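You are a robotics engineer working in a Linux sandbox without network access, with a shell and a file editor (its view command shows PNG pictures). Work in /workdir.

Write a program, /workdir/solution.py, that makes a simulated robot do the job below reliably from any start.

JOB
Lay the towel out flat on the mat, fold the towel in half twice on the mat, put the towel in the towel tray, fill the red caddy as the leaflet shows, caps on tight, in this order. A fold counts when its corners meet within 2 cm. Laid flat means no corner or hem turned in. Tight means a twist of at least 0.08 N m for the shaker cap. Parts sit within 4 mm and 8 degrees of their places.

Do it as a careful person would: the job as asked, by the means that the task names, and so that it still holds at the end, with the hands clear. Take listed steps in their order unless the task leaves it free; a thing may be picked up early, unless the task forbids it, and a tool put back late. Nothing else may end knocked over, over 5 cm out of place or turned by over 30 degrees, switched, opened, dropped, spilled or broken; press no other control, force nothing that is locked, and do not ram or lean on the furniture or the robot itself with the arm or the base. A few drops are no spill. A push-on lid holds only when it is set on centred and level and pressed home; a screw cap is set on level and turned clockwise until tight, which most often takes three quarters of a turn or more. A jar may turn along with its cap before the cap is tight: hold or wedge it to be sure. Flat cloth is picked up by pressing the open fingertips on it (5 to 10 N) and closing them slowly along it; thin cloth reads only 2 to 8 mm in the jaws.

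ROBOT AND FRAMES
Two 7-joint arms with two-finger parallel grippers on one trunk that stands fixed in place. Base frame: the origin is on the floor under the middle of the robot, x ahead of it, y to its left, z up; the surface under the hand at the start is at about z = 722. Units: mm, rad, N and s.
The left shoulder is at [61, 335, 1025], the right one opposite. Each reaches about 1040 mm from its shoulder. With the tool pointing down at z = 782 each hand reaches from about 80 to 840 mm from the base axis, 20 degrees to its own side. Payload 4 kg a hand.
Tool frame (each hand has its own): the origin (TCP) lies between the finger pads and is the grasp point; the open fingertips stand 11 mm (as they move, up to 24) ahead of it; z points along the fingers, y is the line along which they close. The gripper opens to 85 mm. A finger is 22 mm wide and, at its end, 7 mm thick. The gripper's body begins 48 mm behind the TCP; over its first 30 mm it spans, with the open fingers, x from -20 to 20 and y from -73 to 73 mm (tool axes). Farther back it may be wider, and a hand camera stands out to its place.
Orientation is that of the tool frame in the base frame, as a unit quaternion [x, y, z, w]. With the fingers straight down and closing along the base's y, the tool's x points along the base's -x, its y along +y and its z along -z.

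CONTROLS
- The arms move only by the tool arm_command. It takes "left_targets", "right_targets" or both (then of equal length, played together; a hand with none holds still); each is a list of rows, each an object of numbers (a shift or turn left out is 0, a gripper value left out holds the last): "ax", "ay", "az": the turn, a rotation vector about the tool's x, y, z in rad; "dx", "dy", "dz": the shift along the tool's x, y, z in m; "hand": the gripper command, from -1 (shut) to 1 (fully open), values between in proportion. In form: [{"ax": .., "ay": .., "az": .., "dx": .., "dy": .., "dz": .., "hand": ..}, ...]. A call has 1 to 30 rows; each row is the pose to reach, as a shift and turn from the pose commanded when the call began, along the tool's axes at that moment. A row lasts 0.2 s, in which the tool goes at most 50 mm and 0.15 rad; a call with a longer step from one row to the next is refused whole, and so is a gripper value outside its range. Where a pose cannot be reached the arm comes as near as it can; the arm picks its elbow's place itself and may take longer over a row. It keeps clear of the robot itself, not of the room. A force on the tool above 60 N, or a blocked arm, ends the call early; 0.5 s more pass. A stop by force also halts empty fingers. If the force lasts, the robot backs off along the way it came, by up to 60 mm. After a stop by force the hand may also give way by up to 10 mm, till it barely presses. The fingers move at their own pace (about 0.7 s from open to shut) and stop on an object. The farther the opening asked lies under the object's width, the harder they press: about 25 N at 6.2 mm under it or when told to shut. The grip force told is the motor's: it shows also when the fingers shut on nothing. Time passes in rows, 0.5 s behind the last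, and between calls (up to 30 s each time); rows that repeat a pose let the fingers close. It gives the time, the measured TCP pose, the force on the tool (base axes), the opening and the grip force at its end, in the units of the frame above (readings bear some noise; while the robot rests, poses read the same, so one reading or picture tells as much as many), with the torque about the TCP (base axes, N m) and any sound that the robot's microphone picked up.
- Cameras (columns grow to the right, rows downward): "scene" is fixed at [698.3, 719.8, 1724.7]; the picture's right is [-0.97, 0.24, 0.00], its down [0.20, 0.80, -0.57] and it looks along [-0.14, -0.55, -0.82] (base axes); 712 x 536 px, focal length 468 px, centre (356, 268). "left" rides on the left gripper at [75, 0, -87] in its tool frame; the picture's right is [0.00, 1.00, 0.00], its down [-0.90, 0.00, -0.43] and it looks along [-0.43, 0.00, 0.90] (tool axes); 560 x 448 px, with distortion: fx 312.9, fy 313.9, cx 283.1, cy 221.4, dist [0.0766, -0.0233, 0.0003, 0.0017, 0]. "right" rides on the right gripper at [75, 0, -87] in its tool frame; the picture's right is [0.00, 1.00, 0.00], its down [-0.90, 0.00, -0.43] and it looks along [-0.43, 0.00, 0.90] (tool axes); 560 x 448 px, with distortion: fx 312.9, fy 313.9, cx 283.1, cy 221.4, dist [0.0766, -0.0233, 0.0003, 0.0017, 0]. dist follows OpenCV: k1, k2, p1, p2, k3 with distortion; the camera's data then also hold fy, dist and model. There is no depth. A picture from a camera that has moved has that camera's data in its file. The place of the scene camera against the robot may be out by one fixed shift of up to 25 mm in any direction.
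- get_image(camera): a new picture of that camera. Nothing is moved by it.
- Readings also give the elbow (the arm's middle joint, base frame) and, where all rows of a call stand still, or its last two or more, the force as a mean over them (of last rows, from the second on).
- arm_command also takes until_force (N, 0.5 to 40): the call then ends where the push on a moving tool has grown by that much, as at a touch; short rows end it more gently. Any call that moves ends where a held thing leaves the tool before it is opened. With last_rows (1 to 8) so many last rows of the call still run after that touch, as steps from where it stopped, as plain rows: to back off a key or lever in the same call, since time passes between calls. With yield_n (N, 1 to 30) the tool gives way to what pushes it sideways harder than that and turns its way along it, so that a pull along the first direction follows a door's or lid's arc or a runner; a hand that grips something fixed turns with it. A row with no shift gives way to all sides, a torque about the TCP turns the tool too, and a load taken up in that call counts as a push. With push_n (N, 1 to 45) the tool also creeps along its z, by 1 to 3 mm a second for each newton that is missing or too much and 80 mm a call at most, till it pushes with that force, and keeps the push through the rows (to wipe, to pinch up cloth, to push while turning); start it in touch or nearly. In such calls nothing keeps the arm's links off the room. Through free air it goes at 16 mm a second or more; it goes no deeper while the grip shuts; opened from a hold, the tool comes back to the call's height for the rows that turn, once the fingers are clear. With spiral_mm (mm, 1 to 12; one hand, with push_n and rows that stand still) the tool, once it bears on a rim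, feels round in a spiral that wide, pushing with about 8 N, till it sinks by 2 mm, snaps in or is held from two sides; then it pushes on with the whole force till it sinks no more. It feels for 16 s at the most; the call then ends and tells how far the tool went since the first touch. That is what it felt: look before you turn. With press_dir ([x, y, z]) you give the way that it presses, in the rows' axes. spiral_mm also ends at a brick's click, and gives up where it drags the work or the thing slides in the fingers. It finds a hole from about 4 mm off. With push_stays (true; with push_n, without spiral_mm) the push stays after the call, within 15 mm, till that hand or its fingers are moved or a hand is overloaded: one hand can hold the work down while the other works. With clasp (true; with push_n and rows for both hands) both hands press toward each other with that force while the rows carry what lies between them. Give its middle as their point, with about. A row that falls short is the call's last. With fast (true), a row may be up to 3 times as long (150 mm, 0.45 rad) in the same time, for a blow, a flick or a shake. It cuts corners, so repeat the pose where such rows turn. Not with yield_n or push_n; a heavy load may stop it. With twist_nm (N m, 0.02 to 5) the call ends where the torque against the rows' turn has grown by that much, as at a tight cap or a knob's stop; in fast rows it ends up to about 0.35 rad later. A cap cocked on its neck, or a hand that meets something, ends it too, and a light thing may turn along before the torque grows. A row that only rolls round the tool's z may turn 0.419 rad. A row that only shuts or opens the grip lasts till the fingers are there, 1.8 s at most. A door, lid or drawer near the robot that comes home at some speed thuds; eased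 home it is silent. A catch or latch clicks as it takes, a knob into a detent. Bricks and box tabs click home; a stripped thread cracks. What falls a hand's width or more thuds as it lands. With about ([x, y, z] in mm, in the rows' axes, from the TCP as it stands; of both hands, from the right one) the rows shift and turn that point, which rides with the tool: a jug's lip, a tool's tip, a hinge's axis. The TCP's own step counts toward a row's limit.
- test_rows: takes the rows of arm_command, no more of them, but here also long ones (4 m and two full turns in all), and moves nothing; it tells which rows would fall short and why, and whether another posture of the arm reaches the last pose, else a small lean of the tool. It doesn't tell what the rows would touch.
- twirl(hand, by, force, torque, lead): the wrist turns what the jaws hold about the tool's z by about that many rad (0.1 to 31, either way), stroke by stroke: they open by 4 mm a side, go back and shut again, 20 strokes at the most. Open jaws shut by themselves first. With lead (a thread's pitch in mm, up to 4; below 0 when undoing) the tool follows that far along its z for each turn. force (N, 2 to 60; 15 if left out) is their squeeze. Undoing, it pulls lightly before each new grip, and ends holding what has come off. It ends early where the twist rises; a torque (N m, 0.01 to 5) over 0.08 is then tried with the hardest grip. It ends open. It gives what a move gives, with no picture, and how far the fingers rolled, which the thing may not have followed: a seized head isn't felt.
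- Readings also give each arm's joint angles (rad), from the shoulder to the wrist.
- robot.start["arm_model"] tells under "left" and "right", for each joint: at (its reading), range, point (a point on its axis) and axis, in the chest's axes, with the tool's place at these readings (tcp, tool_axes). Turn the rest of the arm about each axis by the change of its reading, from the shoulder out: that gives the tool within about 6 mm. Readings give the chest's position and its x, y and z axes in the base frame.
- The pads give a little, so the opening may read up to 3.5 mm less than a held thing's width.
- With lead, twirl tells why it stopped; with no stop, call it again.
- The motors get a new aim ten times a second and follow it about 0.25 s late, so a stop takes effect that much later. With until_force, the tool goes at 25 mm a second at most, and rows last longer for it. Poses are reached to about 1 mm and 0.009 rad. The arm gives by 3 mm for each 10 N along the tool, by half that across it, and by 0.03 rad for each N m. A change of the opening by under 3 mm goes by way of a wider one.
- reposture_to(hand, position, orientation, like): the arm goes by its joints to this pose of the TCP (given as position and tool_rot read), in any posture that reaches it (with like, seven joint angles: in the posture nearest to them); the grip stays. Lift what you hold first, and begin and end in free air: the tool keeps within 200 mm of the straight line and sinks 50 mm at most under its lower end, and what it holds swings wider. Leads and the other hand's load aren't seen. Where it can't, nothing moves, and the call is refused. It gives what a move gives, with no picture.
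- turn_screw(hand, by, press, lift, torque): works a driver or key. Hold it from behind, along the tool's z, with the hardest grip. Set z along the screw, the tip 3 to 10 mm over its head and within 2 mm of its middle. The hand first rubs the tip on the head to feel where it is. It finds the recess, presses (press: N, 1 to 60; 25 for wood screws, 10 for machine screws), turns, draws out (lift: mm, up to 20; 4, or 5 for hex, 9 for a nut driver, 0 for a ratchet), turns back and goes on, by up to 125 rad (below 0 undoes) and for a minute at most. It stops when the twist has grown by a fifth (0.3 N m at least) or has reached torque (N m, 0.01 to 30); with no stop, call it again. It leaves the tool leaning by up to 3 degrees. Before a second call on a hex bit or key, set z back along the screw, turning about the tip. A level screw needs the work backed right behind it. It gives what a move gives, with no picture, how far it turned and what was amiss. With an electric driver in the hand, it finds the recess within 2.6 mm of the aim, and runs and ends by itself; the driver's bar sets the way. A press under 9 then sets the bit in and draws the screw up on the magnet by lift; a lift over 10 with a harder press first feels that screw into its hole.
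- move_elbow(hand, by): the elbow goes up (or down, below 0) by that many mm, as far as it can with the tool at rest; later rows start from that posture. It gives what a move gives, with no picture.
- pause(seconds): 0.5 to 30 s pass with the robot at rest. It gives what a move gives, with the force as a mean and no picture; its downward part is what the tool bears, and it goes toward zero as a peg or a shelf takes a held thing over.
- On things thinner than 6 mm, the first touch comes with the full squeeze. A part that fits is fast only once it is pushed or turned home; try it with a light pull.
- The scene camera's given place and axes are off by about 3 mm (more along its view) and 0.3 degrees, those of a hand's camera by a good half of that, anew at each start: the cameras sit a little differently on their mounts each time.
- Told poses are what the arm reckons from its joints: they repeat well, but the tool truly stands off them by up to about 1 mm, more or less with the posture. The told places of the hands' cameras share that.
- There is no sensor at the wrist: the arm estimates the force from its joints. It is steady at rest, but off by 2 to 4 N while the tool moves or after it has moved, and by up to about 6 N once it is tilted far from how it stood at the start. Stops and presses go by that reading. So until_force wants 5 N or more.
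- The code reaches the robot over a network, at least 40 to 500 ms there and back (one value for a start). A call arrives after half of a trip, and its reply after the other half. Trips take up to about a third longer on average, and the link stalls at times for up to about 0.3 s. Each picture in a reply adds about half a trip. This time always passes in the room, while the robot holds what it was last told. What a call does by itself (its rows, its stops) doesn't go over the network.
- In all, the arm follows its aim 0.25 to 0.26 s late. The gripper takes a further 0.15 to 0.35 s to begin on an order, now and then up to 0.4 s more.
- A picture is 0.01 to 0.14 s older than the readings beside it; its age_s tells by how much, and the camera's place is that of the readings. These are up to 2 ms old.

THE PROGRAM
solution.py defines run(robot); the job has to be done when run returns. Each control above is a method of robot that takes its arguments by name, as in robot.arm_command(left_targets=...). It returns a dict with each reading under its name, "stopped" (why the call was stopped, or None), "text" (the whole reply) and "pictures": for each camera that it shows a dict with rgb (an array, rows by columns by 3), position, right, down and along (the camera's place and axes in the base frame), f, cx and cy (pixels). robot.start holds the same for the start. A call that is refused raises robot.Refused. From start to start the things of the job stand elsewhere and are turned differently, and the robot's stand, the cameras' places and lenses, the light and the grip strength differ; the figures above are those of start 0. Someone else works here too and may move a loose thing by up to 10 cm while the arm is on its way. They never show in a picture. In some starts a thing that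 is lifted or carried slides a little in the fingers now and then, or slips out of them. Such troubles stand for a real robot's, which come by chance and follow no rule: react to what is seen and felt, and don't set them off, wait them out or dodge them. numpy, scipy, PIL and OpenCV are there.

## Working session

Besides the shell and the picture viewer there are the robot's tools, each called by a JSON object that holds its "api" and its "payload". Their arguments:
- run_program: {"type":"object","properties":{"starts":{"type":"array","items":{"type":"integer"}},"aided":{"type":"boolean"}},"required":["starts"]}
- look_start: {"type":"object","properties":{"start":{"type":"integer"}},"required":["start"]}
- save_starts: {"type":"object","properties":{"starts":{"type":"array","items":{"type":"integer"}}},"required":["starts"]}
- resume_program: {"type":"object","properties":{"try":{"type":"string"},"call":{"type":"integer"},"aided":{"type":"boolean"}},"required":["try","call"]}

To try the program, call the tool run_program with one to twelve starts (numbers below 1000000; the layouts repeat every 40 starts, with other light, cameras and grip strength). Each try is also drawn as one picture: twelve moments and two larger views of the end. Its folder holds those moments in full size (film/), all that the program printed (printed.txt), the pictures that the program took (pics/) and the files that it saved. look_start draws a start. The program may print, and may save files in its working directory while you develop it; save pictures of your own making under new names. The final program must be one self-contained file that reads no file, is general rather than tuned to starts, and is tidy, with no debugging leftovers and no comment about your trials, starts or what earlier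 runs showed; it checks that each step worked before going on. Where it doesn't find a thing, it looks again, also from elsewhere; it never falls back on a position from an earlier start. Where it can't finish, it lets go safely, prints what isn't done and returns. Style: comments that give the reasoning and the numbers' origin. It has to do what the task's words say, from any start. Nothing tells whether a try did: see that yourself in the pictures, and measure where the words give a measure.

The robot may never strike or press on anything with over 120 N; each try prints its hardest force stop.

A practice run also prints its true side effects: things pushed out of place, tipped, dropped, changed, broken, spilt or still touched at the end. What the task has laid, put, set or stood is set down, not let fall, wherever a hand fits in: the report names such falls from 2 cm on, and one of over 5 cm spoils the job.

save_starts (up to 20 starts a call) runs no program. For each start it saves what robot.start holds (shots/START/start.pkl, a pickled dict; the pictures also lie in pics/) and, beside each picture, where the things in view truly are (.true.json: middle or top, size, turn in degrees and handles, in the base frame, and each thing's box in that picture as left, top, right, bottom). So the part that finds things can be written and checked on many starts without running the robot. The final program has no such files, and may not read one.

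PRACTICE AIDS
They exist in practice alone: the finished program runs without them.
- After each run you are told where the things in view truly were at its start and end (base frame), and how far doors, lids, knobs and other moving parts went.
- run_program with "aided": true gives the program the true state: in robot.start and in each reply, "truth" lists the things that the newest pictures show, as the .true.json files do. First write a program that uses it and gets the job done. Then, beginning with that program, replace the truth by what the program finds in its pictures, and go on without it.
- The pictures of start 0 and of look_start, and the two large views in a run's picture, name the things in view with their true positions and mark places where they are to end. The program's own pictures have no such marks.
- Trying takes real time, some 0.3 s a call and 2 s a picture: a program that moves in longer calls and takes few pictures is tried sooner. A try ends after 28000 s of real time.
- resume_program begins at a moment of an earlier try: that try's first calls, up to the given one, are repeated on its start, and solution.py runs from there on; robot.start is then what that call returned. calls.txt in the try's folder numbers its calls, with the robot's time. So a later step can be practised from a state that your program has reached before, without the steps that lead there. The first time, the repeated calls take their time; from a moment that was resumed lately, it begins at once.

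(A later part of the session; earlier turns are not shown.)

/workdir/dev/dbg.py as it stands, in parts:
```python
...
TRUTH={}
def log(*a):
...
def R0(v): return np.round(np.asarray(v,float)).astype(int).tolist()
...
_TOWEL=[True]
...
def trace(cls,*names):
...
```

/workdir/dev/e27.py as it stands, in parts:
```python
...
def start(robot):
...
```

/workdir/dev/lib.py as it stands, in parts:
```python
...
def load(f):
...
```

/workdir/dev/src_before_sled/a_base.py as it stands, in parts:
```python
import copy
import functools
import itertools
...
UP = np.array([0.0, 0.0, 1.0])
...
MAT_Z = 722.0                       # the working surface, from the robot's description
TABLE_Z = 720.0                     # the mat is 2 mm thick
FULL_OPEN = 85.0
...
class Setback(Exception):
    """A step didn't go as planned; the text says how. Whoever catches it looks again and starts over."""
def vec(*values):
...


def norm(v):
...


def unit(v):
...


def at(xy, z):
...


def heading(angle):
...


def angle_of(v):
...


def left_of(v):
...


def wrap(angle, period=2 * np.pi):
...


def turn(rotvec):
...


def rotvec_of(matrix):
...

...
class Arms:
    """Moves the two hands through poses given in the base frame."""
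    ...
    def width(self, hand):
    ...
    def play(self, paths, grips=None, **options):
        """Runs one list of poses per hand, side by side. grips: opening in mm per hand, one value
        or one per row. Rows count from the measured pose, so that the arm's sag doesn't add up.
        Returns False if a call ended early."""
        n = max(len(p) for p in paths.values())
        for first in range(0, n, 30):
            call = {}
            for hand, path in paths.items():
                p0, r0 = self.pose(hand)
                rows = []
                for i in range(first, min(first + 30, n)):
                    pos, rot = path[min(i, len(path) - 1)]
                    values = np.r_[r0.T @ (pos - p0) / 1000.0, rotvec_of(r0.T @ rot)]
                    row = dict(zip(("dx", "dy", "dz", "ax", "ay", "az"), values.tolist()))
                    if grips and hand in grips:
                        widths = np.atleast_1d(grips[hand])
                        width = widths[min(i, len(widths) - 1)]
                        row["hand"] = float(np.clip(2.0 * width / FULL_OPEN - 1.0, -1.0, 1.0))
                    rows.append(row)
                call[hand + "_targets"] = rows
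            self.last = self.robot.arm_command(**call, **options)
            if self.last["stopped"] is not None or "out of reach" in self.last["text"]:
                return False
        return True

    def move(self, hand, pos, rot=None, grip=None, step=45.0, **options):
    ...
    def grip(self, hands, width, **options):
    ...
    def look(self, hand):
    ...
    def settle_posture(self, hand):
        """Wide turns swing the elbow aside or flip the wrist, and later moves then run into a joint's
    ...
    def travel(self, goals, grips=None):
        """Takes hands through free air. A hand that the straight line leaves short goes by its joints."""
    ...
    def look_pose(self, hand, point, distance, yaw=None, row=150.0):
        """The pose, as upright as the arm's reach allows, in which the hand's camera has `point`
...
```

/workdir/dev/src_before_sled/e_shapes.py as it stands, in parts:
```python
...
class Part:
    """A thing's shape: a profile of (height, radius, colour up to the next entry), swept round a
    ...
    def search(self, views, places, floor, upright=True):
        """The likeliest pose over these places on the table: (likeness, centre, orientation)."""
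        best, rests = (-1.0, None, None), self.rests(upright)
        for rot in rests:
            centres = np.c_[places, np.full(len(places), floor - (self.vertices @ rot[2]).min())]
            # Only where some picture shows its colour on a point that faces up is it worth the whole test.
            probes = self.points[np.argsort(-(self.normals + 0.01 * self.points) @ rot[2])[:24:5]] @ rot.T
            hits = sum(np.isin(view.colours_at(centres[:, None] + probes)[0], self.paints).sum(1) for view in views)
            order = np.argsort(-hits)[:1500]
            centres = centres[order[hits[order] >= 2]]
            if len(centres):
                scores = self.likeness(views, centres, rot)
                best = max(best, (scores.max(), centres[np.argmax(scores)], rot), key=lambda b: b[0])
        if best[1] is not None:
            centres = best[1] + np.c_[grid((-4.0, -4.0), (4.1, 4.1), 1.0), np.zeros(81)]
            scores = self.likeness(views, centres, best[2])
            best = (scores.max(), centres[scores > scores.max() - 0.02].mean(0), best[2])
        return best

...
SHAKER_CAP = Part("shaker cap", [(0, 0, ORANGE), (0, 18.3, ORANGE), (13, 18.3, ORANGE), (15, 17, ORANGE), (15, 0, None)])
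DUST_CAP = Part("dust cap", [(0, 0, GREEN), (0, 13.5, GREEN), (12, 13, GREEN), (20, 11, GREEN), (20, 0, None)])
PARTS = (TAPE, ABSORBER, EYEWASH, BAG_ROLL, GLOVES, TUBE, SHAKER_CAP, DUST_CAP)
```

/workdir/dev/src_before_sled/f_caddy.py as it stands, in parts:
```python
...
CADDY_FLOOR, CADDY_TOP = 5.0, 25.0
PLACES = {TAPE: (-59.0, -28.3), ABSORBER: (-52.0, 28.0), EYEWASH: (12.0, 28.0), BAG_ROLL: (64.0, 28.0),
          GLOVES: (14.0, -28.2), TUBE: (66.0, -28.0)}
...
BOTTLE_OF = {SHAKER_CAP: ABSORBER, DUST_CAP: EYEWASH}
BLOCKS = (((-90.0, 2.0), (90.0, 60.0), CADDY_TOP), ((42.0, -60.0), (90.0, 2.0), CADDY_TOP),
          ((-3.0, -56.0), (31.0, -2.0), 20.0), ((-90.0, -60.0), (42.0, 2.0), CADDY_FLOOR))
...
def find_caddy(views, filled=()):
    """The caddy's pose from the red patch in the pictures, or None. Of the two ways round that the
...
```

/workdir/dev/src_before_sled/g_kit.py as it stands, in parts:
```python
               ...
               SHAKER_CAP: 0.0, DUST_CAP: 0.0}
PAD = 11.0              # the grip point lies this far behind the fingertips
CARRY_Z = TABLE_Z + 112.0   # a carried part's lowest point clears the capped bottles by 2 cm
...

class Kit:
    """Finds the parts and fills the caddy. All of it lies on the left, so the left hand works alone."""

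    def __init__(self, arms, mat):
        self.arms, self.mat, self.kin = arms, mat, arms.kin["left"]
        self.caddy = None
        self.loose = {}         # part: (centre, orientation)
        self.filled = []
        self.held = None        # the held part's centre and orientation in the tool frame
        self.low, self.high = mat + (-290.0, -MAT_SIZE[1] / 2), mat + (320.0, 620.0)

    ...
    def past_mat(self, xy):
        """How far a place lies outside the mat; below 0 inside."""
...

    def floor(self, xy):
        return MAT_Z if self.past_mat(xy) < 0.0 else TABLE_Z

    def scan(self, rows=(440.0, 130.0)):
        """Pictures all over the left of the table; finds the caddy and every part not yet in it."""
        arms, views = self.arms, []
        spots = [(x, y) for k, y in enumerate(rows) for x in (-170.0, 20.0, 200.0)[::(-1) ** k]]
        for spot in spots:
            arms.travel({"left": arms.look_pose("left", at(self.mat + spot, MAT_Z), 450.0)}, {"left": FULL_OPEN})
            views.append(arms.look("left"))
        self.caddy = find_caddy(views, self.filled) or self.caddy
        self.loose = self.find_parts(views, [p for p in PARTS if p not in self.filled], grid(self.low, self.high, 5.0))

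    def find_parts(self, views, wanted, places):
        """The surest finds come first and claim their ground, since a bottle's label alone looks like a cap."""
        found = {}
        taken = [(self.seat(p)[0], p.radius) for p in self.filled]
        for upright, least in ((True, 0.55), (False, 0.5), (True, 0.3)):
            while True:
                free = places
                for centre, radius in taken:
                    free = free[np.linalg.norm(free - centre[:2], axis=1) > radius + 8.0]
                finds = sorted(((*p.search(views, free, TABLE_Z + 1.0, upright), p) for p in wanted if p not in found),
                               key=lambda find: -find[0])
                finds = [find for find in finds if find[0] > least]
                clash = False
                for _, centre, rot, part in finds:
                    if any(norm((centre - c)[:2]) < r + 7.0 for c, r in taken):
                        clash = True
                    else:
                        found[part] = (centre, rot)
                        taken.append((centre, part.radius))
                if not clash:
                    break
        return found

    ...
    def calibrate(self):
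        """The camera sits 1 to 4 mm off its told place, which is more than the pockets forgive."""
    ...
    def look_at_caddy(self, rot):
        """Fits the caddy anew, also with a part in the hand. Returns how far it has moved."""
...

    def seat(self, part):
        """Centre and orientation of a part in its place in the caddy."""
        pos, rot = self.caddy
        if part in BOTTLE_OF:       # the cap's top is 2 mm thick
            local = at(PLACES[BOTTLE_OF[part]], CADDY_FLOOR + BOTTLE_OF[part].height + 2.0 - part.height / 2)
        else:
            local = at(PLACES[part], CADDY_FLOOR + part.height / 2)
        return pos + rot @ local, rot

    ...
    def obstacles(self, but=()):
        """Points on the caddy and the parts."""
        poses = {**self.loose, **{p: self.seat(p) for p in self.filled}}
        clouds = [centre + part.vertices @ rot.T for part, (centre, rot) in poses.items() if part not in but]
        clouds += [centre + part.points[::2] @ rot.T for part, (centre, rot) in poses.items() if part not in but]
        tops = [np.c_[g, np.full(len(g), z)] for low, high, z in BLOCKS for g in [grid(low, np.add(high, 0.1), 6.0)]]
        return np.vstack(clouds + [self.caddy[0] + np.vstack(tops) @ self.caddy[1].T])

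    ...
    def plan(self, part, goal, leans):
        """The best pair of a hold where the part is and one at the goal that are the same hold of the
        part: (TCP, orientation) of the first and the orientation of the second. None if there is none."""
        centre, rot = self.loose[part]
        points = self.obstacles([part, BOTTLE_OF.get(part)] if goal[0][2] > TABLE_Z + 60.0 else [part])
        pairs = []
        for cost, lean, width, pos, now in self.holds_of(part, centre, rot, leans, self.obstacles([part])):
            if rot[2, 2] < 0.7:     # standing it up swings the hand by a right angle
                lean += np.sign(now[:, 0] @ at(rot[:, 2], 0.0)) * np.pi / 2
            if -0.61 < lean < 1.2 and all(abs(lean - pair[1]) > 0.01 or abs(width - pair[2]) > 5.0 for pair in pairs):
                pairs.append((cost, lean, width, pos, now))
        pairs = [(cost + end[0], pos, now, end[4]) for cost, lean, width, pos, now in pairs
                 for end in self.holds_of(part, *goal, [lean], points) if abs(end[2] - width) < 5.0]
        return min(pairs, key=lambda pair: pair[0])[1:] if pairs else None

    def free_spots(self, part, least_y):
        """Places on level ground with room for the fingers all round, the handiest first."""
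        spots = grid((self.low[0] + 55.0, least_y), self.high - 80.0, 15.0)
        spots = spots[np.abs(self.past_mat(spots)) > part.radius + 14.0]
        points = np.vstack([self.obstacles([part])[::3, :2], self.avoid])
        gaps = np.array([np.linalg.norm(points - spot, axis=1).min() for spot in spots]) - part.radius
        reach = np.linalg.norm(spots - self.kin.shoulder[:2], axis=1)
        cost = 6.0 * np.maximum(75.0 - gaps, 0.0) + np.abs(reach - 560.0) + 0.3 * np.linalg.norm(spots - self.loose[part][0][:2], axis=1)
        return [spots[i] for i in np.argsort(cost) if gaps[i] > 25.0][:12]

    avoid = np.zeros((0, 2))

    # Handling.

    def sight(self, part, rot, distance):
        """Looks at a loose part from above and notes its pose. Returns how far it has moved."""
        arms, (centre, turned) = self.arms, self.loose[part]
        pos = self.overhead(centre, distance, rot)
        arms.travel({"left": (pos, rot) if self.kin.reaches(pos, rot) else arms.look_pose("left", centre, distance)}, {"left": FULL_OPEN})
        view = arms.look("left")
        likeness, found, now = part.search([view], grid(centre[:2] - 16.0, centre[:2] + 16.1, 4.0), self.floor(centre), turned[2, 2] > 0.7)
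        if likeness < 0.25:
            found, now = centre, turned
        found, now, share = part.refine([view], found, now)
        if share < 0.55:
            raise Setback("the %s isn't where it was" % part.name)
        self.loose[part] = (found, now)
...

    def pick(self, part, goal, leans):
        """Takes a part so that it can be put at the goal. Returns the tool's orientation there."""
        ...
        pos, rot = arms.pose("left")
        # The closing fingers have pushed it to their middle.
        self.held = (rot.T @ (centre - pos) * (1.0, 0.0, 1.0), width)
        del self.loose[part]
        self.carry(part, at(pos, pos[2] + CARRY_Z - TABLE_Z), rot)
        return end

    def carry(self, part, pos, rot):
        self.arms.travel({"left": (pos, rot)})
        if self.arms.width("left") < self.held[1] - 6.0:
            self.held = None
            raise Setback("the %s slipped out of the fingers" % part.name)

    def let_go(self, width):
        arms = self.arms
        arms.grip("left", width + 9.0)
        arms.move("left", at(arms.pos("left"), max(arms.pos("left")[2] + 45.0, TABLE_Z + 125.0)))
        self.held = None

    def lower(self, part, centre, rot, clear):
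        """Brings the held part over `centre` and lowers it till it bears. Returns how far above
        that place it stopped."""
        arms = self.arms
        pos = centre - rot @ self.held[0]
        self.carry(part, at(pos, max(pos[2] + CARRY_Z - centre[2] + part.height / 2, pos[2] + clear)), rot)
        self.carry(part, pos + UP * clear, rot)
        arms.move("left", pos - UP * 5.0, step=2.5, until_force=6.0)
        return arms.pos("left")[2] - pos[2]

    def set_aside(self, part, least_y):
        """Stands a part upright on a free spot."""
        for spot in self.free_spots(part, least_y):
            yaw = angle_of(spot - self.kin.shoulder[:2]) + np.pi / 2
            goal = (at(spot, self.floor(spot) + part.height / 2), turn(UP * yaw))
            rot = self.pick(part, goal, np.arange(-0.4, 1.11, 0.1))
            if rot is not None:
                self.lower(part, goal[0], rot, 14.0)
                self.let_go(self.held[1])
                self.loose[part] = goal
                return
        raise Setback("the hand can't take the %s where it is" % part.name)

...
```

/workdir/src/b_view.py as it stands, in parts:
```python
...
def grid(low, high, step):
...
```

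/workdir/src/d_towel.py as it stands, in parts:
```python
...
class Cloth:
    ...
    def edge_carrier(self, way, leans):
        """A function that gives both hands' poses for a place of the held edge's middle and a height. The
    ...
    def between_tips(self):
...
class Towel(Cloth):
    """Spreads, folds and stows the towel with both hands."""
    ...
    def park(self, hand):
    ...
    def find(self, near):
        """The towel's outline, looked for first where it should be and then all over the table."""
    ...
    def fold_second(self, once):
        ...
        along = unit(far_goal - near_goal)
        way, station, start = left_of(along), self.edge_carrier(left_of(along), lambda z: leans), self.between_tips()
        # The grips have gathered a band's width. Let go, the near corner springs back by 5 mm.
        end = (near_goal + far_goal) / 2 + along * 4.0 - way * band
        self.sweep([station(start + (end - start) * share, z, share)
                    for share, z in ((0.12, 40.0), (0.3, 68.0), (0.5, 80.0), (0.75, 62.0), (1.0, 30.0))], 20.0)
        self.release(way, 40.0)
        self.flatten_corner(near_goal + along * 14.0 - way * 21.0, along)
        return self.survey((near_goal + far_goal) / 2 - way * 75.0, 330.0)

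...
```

```bash
cd /workdir; ls runs | grep -E '^02[01]'| tr '\n' ' '; for d in $(grep -l "R turn" runs/021*/log.txt | head -3); do echo $d; grep -E "^R (touch|turn|push|end)" $d | cut -c1-230 | sed 's/, /,/g; s/the commanded pose is now the measured one//'; done; grep -E "^R" runs/021_start41/log.txt | cut -c1-200 | head -20; grep -A25 "R lost" runs/021_start41/log.txt | grep -v '^  [\[p]' | cut -c1-200 | head; python3 - <<'E'
import json,glob
t=json.load(open(sorted(glob.glob('shots/0/pics/*scene.true.json'))[0]))
for x in (t if isinstance(t,list) else t.get('things',t)): 
    if 'cap' in x['name'] or 'leaf' in x['name'] or 'caddy' in x['name']: print(x)
E
```

```text
020_start40 020_start41 020_start53 020_start65 020_start72 020_start94 021_start41 021_start74 021_start86 021_start94 runs/021_start94/log.txt
R touch z 9.5 F [3,0,0] Tz 0.17 [-52.0,28.0,74.0,0.0,-30.0] [0.0,47.0] ["stopped in row 9 (left hand): the force on the tool changed by as much as was asked; the commanded pose now lies on the row's line,as far along as th
R turn z 7.7 F [0,0,13] Tz -0.06 [-52.0,28.0,74.0,0.0,-122.0] [0.0,46.0] []
R turn z 0.7 F [3,1,10] Tz 0.04 [-52.8,28.6,73.0,0.0,147.0] [0.0,45.0] []
R turn z -4.3 F [0,1,2] Tz 0.02 [-52.8,28.6,73.0,0.0,135.0] [0.0,39.0] ['stopped in row 5 (left hand): the torque grew by the amount asked; ']
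R turn z -4.2 F [0,-1,0] Tz -0.02 [-53.4,27.8,73.0,0.0,133.0] [0.0,39.0] ['stopped in row 4 (left hand): the torque grew by the amount asked; ']
R turn z -3.7 F [2,0,0] Tz 0.02 [-52.6,27.2,73.0,0.0,123.0] [0.0,37.0] ['stopped in row 5 (left hand): the torque grew by the amount asked; ']
R end z 41.9 F [1,1,0] Tz -0.11 [-52.6,27.2,73.0,0.0,123.0] [0.0,37.0] []
R touch z 18.9 F [1,0,0] Tz -0.02 [11.7,30.4,79.0,1.0,-52.0] [0.0,-113.0] ["stopped in row 5 (left hand): the force on the tool changed by as much as was asked; the commanded pose now lies on the row's line,as far along as
R push10 z 10.0 F [1,1,9] Tz -0.02 [11.0,31.0,70.0,2.0,-51.0] [2.0,-113.0] ['heard: snap']
R push20 z 8.1 F [-3,2,20] Tz -0.09 [10.3,30.2,70.0,1.0,-51.0] [1.0,-113.0] []
R push30 z 1.3 F [-3,2,29] Tz 0.08 [10.3,30.2,70.0,1.0,-51.0] [1.0,-113.0] []
R end z 31.1 F [1,0,2] Tz -0.05 [10.5,28.8,70.0,0.0,-51.0] [0.0,-112.0] []
R scan {'glove': (4, 1), 'shake': (3, 1), 'hazar': (3, 1), 'dust ': (2, 1), 'test ': (3, 1), 'eyewa': (3, 1), 'absor': (3, 1), 'bag r': (2, 1)}
R cal True [-0.9, -2.3, -1.4, 1.3, -1.2, 0.7]
R in hazard 1.6 [-59.3, -30.7, 3.0, 1.0, 135.0]
R in absorb 2.4 [-53.1, 28.7, 4.0, 1.0, 101.0]
R lost the eyewash bottle slipped out of the fingers
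R scan {'glove': (4, 1), 'shake': (3, 1), 'dust ': (3, 1), 'test ': (2, 1), 'bag r': (3, 1), 'eyewa': (7, 0)}
R lost the eyewash bottle slipped out of the fingers
R scan {'glove': (4, 1), 'shake': (2, 1), 'dust ': (2, 1), 'bag r': (2, 1), 'test ': (2, 1), 'eyewa': (2, 0)}
R failed the hand can't take the eyewash bottle where it is
R in bag ro 1.9 [63.5, 26.1, 5.0, 1.0, 163.0]
R in glove  1.0 [13.7, -28.3, 4.0, 1.0, -125.0]
R in test s 1.1 [65.1, -30.1, 5.0, 1.0, 167.0]
R touch z 11.3 F [0, -1, -2] Tz -0.2 [-53.3, 27.4, 77.0, 1.0, 113.0] [1.0, 102.0] ["stopped in row 8 (left hand): the force on the tool changed by as much as was asked; the commanded pose now lies on 
R twirl z 8.9 F [1, 0, -1] Tz -0.11 [-52.8, 26.5, 74.0, 1.0, -116.0] [1.0, -117.0] ['fingers rolled: 3.997', 'strokes: 3']
R twirl z 8.5 F [2, -1, -1] Tz -0.08 [-52.8, 26.5, 73.0, 1.0, 14.0] [1.0, 103.0] ['fingers rolled: 3.997', 'strokes: 3']
R twirl z 8.3 F [1, 0, -2] Tz -0.17 [-52.8, 26.5, 73.0, 1.0, 145.0] [1.0, -30.0] ['fingers rolled: 3.997', 'strokes: 3']
R end z 53.7 F [1, 0, -1] Tz -0.15 [-52.8, 26.5, 73.0, 1.0, 145.0] [1.0, -30.0] []
R touch z -4.8 F [0, 1, 0] Tz -0.01 [8.3, 26.5, 56.0, 0.0, 45.0] [90.0, -114.0] []
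R push10 z -30.1 F [0, -2, 1] Tz -0.01 [8.3, 26.5, 31.0, 0.0, 45.0] [90.0, -114.0] []
R push20 z -33.1 F [-1, -1, 19] Tz -0.15 [7.9, 28.8, 28.0, 0.0, 45.0] [90.0, -114.0] []
R lost the eyewash bottle slipped out of the fingers
R scan {'glove': (4, 1), 'shake': (3, 1), 'dust ': (3, 1), 'test ': (2, 1), 'bag r': (3, 1), 'eyewa': (7, 0)}
> insert eyewash bottle
> set_aside eyewash bottle -55.0
> sight eyewash bottle [[-0.7, 0.7, 0.3], [0.7, 0.7, -0.3], [-0.4, -0.0, -0.9]] 220.0
< sight 6.16
  reposture left [669, 497, 845] [-1.185, 1.293, -1.044, 1.422, -0.028, 0.644, 1.578] > [-0.675, 0.993, 0.028, 1.454, 1.892, -1.108, -0.796] True
--
R lost the eyewash bottle slipped out of the fingers
  reposture left [427, 433, 1070] [-0.436, 0.169, -0.099, 1.702, 3.053, -1.121, 3.067] > [-0.304, 0.019, -0.024, 1.787, -0.003, 1.114, 0.019] True
{'name': 'spill kit caddy', 'centre': [448.0, 384.0, 736.0], 'size': [180.0, 120.0, 32.0], 'yaw': -92.0, 'tilt': 0, 'foot_top_z': [720.0, 752.0], 'box': [395, 338, 469, 428]}
{'name': 'shaker cap', 'centre': [634.0, 449.0, 727.0], 'size': [37.0, 37.0, 15.0], 'yaw': -110.0, 'tilt': 0, 'foot_top_z': [720.0, 735.0], 'box': [349, 422, 367, 441]}
{'name': 'dust cap', 'centre': [640.0, 544.0, 730.0], 'size': [27.0, 27.0, 20.0], 'yaw': 150.0, 'tilt': 0, 'foot_top_z': [720.0, 740.0], 'box': [361, 471, 374, 487]}
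```

```bash
cd /workdir; awk '/R lost/{c++} c==1' runs/021_start41/log.txt | grep -v '^  pic' | sed -n '8,24p' | cut -c1-230;  awk '/R lost/{c++} c==2' runs/021_start41/log.txt | grep -v '^  pic' | sed -n '8,16p' | cut -c1-200; grep -B7 -m1 "R lost" runs/021_start41/log.txt | cut -c1-200; python3 - <<'E'
import json
for l in open('runs/021_start41/printed.txt'): print(l[:200])
E
grep -h "slip\|dropp\|side eff" runs/021_start41/*.txt | grep -v "^R" | cut -c1-300 | head -5; ls runs/021_start41
```

```text
R scan {'glove': (4, 1), 'shake': (3, 1), 'dust ': (3, 1), 'test ': (2, 1), 'bag r': (3, 1), 'eyewa': (7, 0)}
> insert eyewash bottle
> set_aside eyewash bottle -55.0
> sight eyewash bottle [[-0.7, 0.7, 0.3], [0.7, 0.7, -0.3], [-0.4, -0.0, -0.9]] 220.0
  [124|105] n21 l [678,484,886]>[677,484,884] w85.0 F[-2,-1,-2]  
< sight 6.16
  [130|109] n26 l [669,496,845]>[669,497,845] w85.0 F[0,-1,-3]  
  reposture left [669, 497, 845] [-1.185, 1.293, -1.044, 1.422, -0.028, 0.644, 1.578] > [-0.675, 0.993, 0.028, 1.454, 1.892, -1.108, -0.796] True
  [142|116] n1 l [669,496,804]>[669,496,805] w50.3 F[-1,-1,-1]  
  [145|117] n11 l [669,496,744]>[669,496,744] w50.3 F[-1,1,-2] {'until_force': 9.0} 
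  [147|118] n1 l [669,496,744]>[669,496,745] w35.9 F[-1,1,-2]  
  [148|119] n3 l [669,496,857]>[670,496,857] w35.9 F[0,1,-4]  
> lower eyewash bottle [655.0, 515.0, 757.5] [[0.1, 1.0, -0.0], [0.8, -0.1, -0.5], [-0.5, -0.0, -0.8]] 14.0
  [151|121] n20 l [656,522,883]>[664,508,869] w0.0 F[0,0,-3]  ['heard: thud', 'stopped in row 11 (left hand): the held thing left the tool; the commanded pose is now the measured one']
  [153|123] n12 l [656,522,883]>[659,515,875] w0.0 F[0,1,-1]  ['left hand out of reach, : row 7 (row 7: joint 7 at its end (1 is at the shoulder); short by 1.0 mm and 0.105 rad)']
  reposture left [656, 522, 883] [-0.239, 1.208, 1.072, 0.881, 1.702, -1.873, -3.063] > [-0.506, 1.213, 0.133, 0.45, 2.557, -1.826, 2.182] True
  [194|146] n4 l [619,154,1070]>[619,153,1069] w85.0 F[1,-1,-1]  
  [196|148] n5 l [432,160,1070]>[431,161,1071] w85.0 F[1,0,-1]  
R scan {'glove': (4, 1), 'shake': (2, 1), 'dust ': (2, 1), 'bag r': (2, 1), 'test ': (2, 1), 'eyewa': (2, 0)}
> insert eyewash bottle
> set_aside eyewash bottle -55.0
R failed the hand can't take the eyewash bottle where it is
> insert bag roll
> sight bag roll [[1.0, 0.2, 0.1], [0.2, -1.0, 0.0], [0.1, 0.0, -1.0]] 220.0
  [206|161] n9 l [707,386,882]>[709,384,880] w85.0 F[0,0,-2]  
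< sight 2.43
  [91|77] n2 l [719,445,845]>[720,446,846] w85.0 F[0,-1,-1]  
  pic 22 left
  [92|79] n1 l [719,445,840]>[719,445,840] w50.3 F[0,-1,-1]  
  [96|80] n12 l [719,445,773]>[719,446,772] w50.3 F[0,1,0] {'until_force': 9.0} 
  [97|81] n1 l [719,446,772]>[719,446,772] w35.9 F[0,0,0]  
  [98|82] n3 l [719,446,884]>[719,446,884] w15.6 F[1,0,-2]  
R lost the eyewash bottle slipped out of the fingers
calls.txt
film
film.png
log.txt
meta.json
pics
printed.txt
solution.py
```

```bash
cd /workdir; grep -h "push10\|push20" runs/02[01]*/log.txt | awk '{print $2,$4,$NF}' | tr '\n' ';'; python3 - <<'E'
s=open('src/g_kit.py').read()
def cut(a,b,new):
    global s
    i=s.index(a); j=s.index(b,i) if b else len(s); s=s[:i]+new+s[j:]
def rep(a,b):
    global s
    assert s.count(a)==1,a; s=s.replace(a,b)
rep('''        self.held = None        # the held part's centre and orientation in the tool frame
''','''        self.held = None        # a Held while the hand has a part
        self.towel = np.zeros((0, 2))   # points on the towel while it lies on the mat
''')
rep('''class Kit:''','''# A part in the hand: its centre in the tool frame, its width, and its and the tool's pose when it was taken.
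Held = collections.namedtuple("Held", "part offset width pose rot")


class Kit:''')
cut("    def floor(self","    def find_parts",'''    def floor(self, xy):
        """The height of what a part rests on at these places."""
        z = np.where(self.past_mat(xy) < 0.0, MAT_Z, TABLE_Z)
        if self.caddy is not None:
            local = (xy[..., :2] - self.caddy[0][:2]) @ self.caddy[1][:2, :2]
            for low, high, top in BLOCKS[::-1]:
                z = np.where(np.all((local > low) & (local < high), -1), self.caddy[0][2] + top, z)
        return z

    def scan(self):
        """Pictures all over the left of the table show the caddy and every part not yet in it. Where
        one is missing, it may be hidden, so as many again are taken from other places."""
        arms, views = self.arms, []
        wanted = [p for p in PARTS if p not in self.filled]
        for rows, aside in (((440.0, 130.0), 0.0), ((-30.0, 300.0), 0.5)):
            for spot in [(x, y) for k, y in enumerate(rows) for x in (-170.0, 20.0, 200.0)[::(-1) ** k]]:
                point = at(self.mat + spot, MAT_Z)
                yaw = angle_of(point - self.kin.shoulder) + aside
                arms.travel({"left": arms.look_pose("left", point, 450.0, yaw)}, {"left": FULL_OPEN})
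                views.append(arms.look("left"))
            caddy = find_caddy(views, self.filled)
            self.caddy = caddy or self.caddy
            self.loose = self.find_parts(views, wanted, grid(self.low, self.high, 5.0))
            if caddy and len(self.loose) == len(wanted):
                break
        if self.caddy is None:
            raise Setback("the caddy isn't in view")

''')
rep("p.search(views, free, TABLE_Z + 1.0, upright)","p.search(views, free, self.floor(free), upright)")
rep('''    def seat(self, part):''','''    def seated(self, part):
        """Whether the pictures show a part in its place rather than higher up or not there. They are
        taken from two sides, so that height shows."""
        arms, views = self.arms, []
        centre, rot = self.seat(part)
        for side in (0.0, 0.9):
            yaw = angle_of(centre - self.kin.shoulder) + side
            arms.travel({"left": arms.look_pose("left", centre, 240.0, yaw)}, {"left": FULL_OPEN})
            views.append(arms.look("left"))
        right, high = (part.likeness(views, centre + np.c_[grid((-3.0, -3.0), (3.1, 3.1), 1.5), np.full(25, z)], rot).max()
                       for z in (0.0, 16.0))
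        return right > 0.25 and right > high

    def seat(self, part):''')
rep('''            local = at(PLACES[BOTTLE_OF[part]], CADDY_FLOOR + BOTTLE_OF[part].height + 2.0 - part.height / 2)''',
'''            local = at(PLACES[BOTTLE_OF[part]], CADDY_FLOOR + CAP_RIM[part] + part.height / 2)''')
rep('''        if part in BOTTLE_OF:       # the cap's top is 2 mm thick''','''        if part in BOTTLE_OF:''')
rep('''PAD = 11.0 ''','''CAP_RIM = {SHAKER_CAP: 68.0, DUST_CAP: 65.0}    # how far above its bottle's foot a tight cap begins
PAD = 11.0 ''')
rep("points = np.vstack([self.obstacles([part])[::3, :2], self.avoid])","points = np.vstack([self.obstacles([part])[::3, :2], self.towel])")
rep("    avoid = np.zeros((0, 2))\n\n","")
rep("if rot[2, 2] < 0.7:     # standing it up","if rot[2, 2] < 0.7 < goal[1][2, 2]:     # standing it up")
rep('''        likeness, found, now = part.search([view], grid(centre[:2] - 16.0, centre[:2] + 16.1, 4.0), self.floor(centre), turned[2, 2] > 0.7)
''','''        places = grid(centre[:2] - 16.0, centre[:2] + 16.1, 4.0)
        likeness, found, now = part.search([view], places, self.floor(centre), turned[2, 2] > 0.7)
''')
cut("        # The closing fingers have pushed it",None,'''        # The closing fingers have pushed it to their middle.
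        self.held = Held(part, rot.T @ (centre - pos) * (1.0, 0.0, 1.0), width, self.loose.pop(part), rot)
        self.carry(at(pos, pos[2] + CARRY_Z - TABLE_Z), rot)
        return end

    def check_grip(self):
        if self.arms.width("left") < self.held.width - 6.0:
            part, self.held = self.held.part, None
            raise Setback("the %s slipped out of the fingers" % part.name)

    def carry(self, pos, rot):
        """Through free air with a part. A call also ends early where the part leaves the fingers."""
        if not self.arms.move("left", pos, rot):
            self.check_grip()
            self.arms.travel({"left": (pos, rot)})
        self.arms.settle_posture("left")
        self.check_grip()

    def let_go(self, width):
        arms = self.arms
        arms.grip("left", width + 9.0)
        arms.move("left", at(arms.pos("left"), max(arms.pos("left")[2] + 45.0, TABLE_Z + 125.0)))
        self.held = None

    def above(self, centre):
        """How far the held part's centre is above this one, by the hand's pose."""
        pos, rot = self.arms.pose("left")
        return (pos + rot @ self.held.offset - centre)[2]

    def lower(self, centre, rot, clear):
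        """Brings the held part over `centre` and lowers it from `clear` mm above till it bears."""
        pos = centre - rot @ self.held.offset
        self.carry(pos + UP * max(CARRY_Z - centre[2] + self.held.part.height / 2, clear), rot)
        self.carry(pos + UP * clear, rot)
        self.arms.move("left", pos - UP * 5.0, step=2.5, until_force=6.0)
        self.check_grip()

    def press(self, force, **options):
        pose = self.arms.pose("left")
        self.arms.play({"left": [pose] * 8}, push_n=force, press_dir=(pose[1].T @ -UP).tolist(), **options)
        self.check_grip()

    def set_down(self, pose, rot):
        """The way down begins high enough for a part that has slid in the fingers."""
        held = self.held
        self.lower(pose[0], rot, 22.0)
        self.let_go(held.width)
        self.loose[held.part] = pose

    def set_aside(self, part, least_y):
        """Stands a part upright on a free spot. One that lies so that the hand can't stand it up is
        first laid down with its top away from the shoulder, which suits that hold."""
        lying = self.loose[part][1][2, 2] < 0.7
        for upright, spot in itertools.product((True, False)[:1 + lying], self.free_spots(part, least_y)):
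            outward = angle_of(spot - self.kin.shoulder[:2])
            turned = turn(UP * (outward + np.pi / 2))
            if not upright:
                turned = turn(UP * wrap(outward - angle_of(self.loose[part][1][:, 2]))) @ self.loose[part][1]
            goal = (at(spot, self.floor(spot) - (part.vertices @ turned[2]).min()), turned)
            rot = self.pick(part, goal, np.arange(-0.4, 1.11, 0.1))
            if rot is not None:
                return self.set_down(goal, rot)
        raise Setback("the hand can't take the %s where it is" % part.name)

    def fetch(self, part, leans):
        """Takes a part for its place. One that lies, leans on the mat's edge or is too far for that
        hold is first stood on a better spot."""
        for _ in range(4):
            centre, rot = self.loose[part]
            if rot[2, 2] > 0.7 and abs(self.past_mat(centre)) > part.radius + 5.0:
                end = self.pick(part, self.seat(part), leans)
                if end is not None:
                    return end
            self.set_aside(part, self.mat[1] - 60.0)
        raise Setback("the hand can't bring the %s to its place" % part.name)

    def recover(self):
        """After a setback: a part still held goes back to where it was taken, and the hand rises."""
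        arms = self.arms
        if self.held:
            self.carry(at(arms.pos("left"), max(arms.pos("left")[2], CARRY_Z + 50.0)), arms.pose("left")[1])
            self.set_down(self.held.pose, self.held.rot)
        arms.move("left", at(arms.pos("left"), max(arms.pos("left")[2], CARRY_Z + 30.0)))

    # Filling.

    def insert(self, part, rot, attempt):
        """Whether the held part has gone down into its pocket. On the rim it stands 14 mm or more too
        high. A push slides it off the rim's chamfer; the spiral comes last, since it drags the caddy."""
        centre = self.seat(part)[0]
        self.lower(centre, rot, 40.0)
        if self.above(centre) > 4.0:
            self.press(10.0)
        if self.above(centre) > 9.0 and attempt:
            self.press(10.0, spiral_mm=4.0)
        return self.above(centre) < 9.0

    def push_on(self, part, rot, attempt):
        """Whether the dust cap has snapped on, which takes 10 to 20 N."""
        self.lower(self.seat(part)[0], rot, 22.0)
        heard = self.arms.last["text"]
        for force in (12.0, 22.0):
            self.press(force)
            heard += self.arms.last["text"]
        return "snap" in heard

    def screw_on(self, part, rot, attempt):
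        """Whether the shaker cap is tight. Pressing down wedges the bottle on the pocket's floor, so that it
        doesn't turn along. The cap passes on all the twist that is felt, and 0.16 N m is twice what is asked."""
        arms, stroke = self.arms, 1.6
        self.lower(self.seat(part)[0], rot, 18.0)
        pos, turned = arms.pos("left"), 0.0
        for count in range(10):
            rows = [(pos, rot @ turn(UP * angle)) for angle in np.r_[0.0, 0.0, np.arange(0.0, stroke + 0.01, 0.2)]]
            stopped = not arms.play({"left": rows}, push_n=12.0 + 2.0 * count, twist_nm=0.16)
            self.check_grip()
            turned += rotvec_of(rot.T @ arms.pose("left")[1])[2]
            if stopped and "torque" in arms.last["text"]:
                break
            arms.grip("left", self.held.width + 9.0)
            arms.move("left", pos - UP * min(0.5 * turned, 4.0), rot)
            arms.grip("left", 0.0)
            pos = at(pos, arms.pos("left")[2])
        else:
            return False
        if turned < 1.5:    # too early for a tight cap: it is cocked, and is turned back
            arms.move("left", pos, rot @ turn(UP * -0.5))
        return turned >= 1.5

    def place(self, part):
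        """One part from the table to its place, checked by touch and then by eye."""
        way = {SHAKER_CAP: self.screw_on, DUST_CAP: self.push_on}.get(part, self.insert)
        rot = self.fetch(part, [0.0] if part in BOTTLE_OF else np.arange(-0.4, 0.41, 0.1))
        for attempt in range(2):
            self.look_at_caddy(rot)
            if way(part, rot, attempt):
                break
            self.carry(self.arms.pos("left") + UP * 60.0, self.arms.pose("left")[1])
        else:   # most likely it has slid in the fingers, and a new grip cures that
            raise Setback("the %s doesn't go into its place" % part.name)
        self.let_go(self.held.width)
        self.filled.append(part)
        self.look_at_caddy(self.arms.pose("left")[1])
        if not self.seated(part):
            self.filled.remove(part)
            raise Setback("the %s doesn't sit in its place" % part.name)

    def persist(self, part, step):
        """Does a step with a part, after each setback anew from a fresh look. Returns whether it worked."""
        for attempt in range(6):
            try:
                if attempt or part not in self.loose:
                    self.recover()
                    self.scan()
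                if part not in self.loose:
                    raise Setback("the %s isn't in view" % part.name)
                step(part)
                return True
            except Setback as setback:
                print(setback)
        return False

    def fill(self):
        """The parts in the leaflet's order. Returns those that are not in their places."""
        self.towel, self.loose = np.zeros((0, 2)), {}
        for part in PARTS:
            if BOTTLE_OF.get(part, part) in self.filled + [part]:
                self.persist(part, self.place)
        self.recover()
        return [part for part in PARTS if part not in self.filled]

    # Making room for the towel.

    def in_the_way(self, corner_x):
        """The parts that the towel or the hands could knock over: along the lane, beside the towel, and
        where the left hand leans over while it flattens the corner at `corner_x`."""
        def near(part, centre):
            reach = 190.0 if abs(centre[0] - corner_x) < 80.0 + part.radius and part.height > 30.0 else 120.0
            return (centre[1] - part.radius < self.mat[1] + reach
                    or np.linalg.norm(self.towel - centre[:2], axis=1).min() < part.radius + 18.0)
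        return [part for part, (centre, _) in self.loose.items() if near(part, centre)]

    def clear(self, towel, corner_x):
        """Sets aside what is in the way, but for parts so near the towel that the fingers would take it
        along. Returns whether all parts are known to be out of the way."""
        self.towel = towel.points
        for part in self.in_the_way(corner_x):
            if part in self.loose and cv2.pointPolygonTest(self.towel.astype(np.float32), tuple(self.loose[part][0][:2].tolist()),
                                                           True) < -part.radius - 4.0:
                self.persist(part, lambda part: self.set_aside(part, self.mat[1] + 230.0))
        return len(self.loose) == len(PARTS) and not self.in_the_way(corner_x)
''')
rep('''        return np.vstack(clouds + [self.caddy[0]''','''        clouds += [np.c_[self.towel[::2], np.full(len(self.towel[::2]), MAT_Z + 3.0)]] * (len(but) > 0)
        return np.vstack(clouds + [self.caddy[0]''')
open('src/g_kit.py','w').write(s)
s=open('src/e_shapes.py').read()
rep("np.c_[places, np.full(len(places), floor - (self.vertices @ rot[2]).min())]","np.c_[places, np.zeros(len(places)) + floor - (self.vertices @ rot[2]).min()]")
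open('src/e_shapes.py','w').write(s)
s=open('src/a_base.py').read()
rep("import copy\n","import collections\nimport copy\n")
rep('''            self.last = self.robot.arm_command(**call, **options)
''','''            try:
                self.last = self.robot.arm_command(**call, **options)
            except self.robot.Refused as refusal:
                raise Setback("a move was refused: %s" % refusal)
''')
open('src/a_base.py','w').write(s)
s=open('src/d_towel.py').read()
rep('''        way, station, start = left_of(along), self.edge_carrier(left_of(along), lambda z: leans), self.between_tips()
        # The grips have gathered a band's width. Let go, the near corner springs back by 5 mm.
        end = (near_goal + far_goal) / 2 + along * 4.0 - way * band
''','''        way, start = left_of(along), self.between_tips()
        # The grips have gathered a band's width. Let go, the near corner falls back by 10 mm more than
        # the far one, so the held edge is turned by that much.
        station = self.edge_carrier(unit(way + along * 0.06), lambda z: leans)
        end = (near_goal + far_goal) / 2 + along * 5.0 - way * (band - 5.0)
''')
rep("near_goal + along * 14.0 - way * 21.0","near_goal + along * 15.0 - way * 15.0")
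open('src/d_towel.py','w').write(s)
E
cat > dev/kdbg.py <<'E'
import json,traceback,re
_TOWEL[0]=False
trace(Kit,'sight','calibrate','look_at_caddy','lower','set_aside','scan','recover')
def true_local(name):
    c=TRUTH['spill kit caddy']; t=TRUTH.get(name)
    if t is None: return None
    u=heading(np.radians(c['yaw'])); d=vec(*t['centre'][:2])-c['centre'][:2]; P={p.name:p for p in PARTS}[name]
    pl=PLACES[BOTTLE_OF.get(P,P)]
    return str(R0([d@u-pl[0],d@left_of(u)-pl[1],t['foot_top_z'][0]-c['centre'][2]+16,t['tilt']])).replace(', ',',')
def print(*a): log('R !',*a)
_scan=Kit.scan
def _scanw(self):
    t=_time.process_time(); _scan(self)
    bad={p.name[:5]:(round(norm(c[:2]-TRUTH[p.name]['centre'][:2])) if p.name in TRUTH else -1,round(r[2,2]),TRUTH.get(p.name,{}).get('tilt')) for p,(c,r) in self.loose.items()}
    log('R scan',len(self.loose),'of',8-len(self.filled),{k:v for k,v in bad.items() if not 0<=v[0]<8 or v[1]!=1 or v[2]>5} or '','cpu',round(_time.process_time()-t))
Kit.scan=_scanw
def _wrap_way(n):
    f=getattr(Kit,n)
    def g(self,part,rot,attempt):
        r=f(self,part,rot,attempt); _W.append('%s%.0f%s'%('' if r else 'x',self.above(self.seat(part)[0]),'~%.1f'%_TURN[0] if n=='screw_on' else '')); return r
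    setattr(Kit,n,g)
_W=[]; _TURN=[0]
for _n in ('insert','push_on','screw_on'): _wrap_way(_n)
_lk=Part.likeness; _L=[]
def _lkw(self,*a):
    r=_lk(self,*a); _L[:]=_L[-1:]+[round(100*float(r.max()))]; return r
Part.likeness=_lkw
_seated=Kit.seated
def _seatedw(self,part):
    r=_seated(self,part); log('R in',part.name[:4],'/'.join(_W),true_local(part.name),'%d:%d'%tuple(_L),'' if r else 'NO'); _W.clear(); return r
Kit.seated=_seatedw
E
cat > dev/f3.py <<'E'
def run(robot):
    try:
        A=Arms(robot)
        for t in robot.start.get('truth') or []: TRUTH[t['name']]=t
        K=Kit(A,vec(*TRUTH['mat']['top'][:2])); T=Towel(A,K.mat)
        A.travel({'right':T.park('right')})
        K.scan(); log('R cal',K.calibrate())
        o=T.find(K.mat+(150,130)); K.towel=o.points; log('R way',[p.name[:4] for p in K.in_the_way(440.0)]); log('R clear',K.clear(o,440.0))
        for part in PARTS:
            if part in K.loose and BOTTLE_OF.get(part,part) in K.filled+[part]: K.persist(part,K.place)
        log('R done',len(K.filled))
    except Exception: log('R EXC',traceback.format_exc()[-400:].replace('\n','|'))
E
bash dev/mk.sh dev/kdbg.py dev/f3.py
```

```text
push10 -30.1 [];push20 -33.1 [];push10 7.6 [];push20 6.2 snap'];push10 10.0 snap'];push20 8.1 [];built
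```

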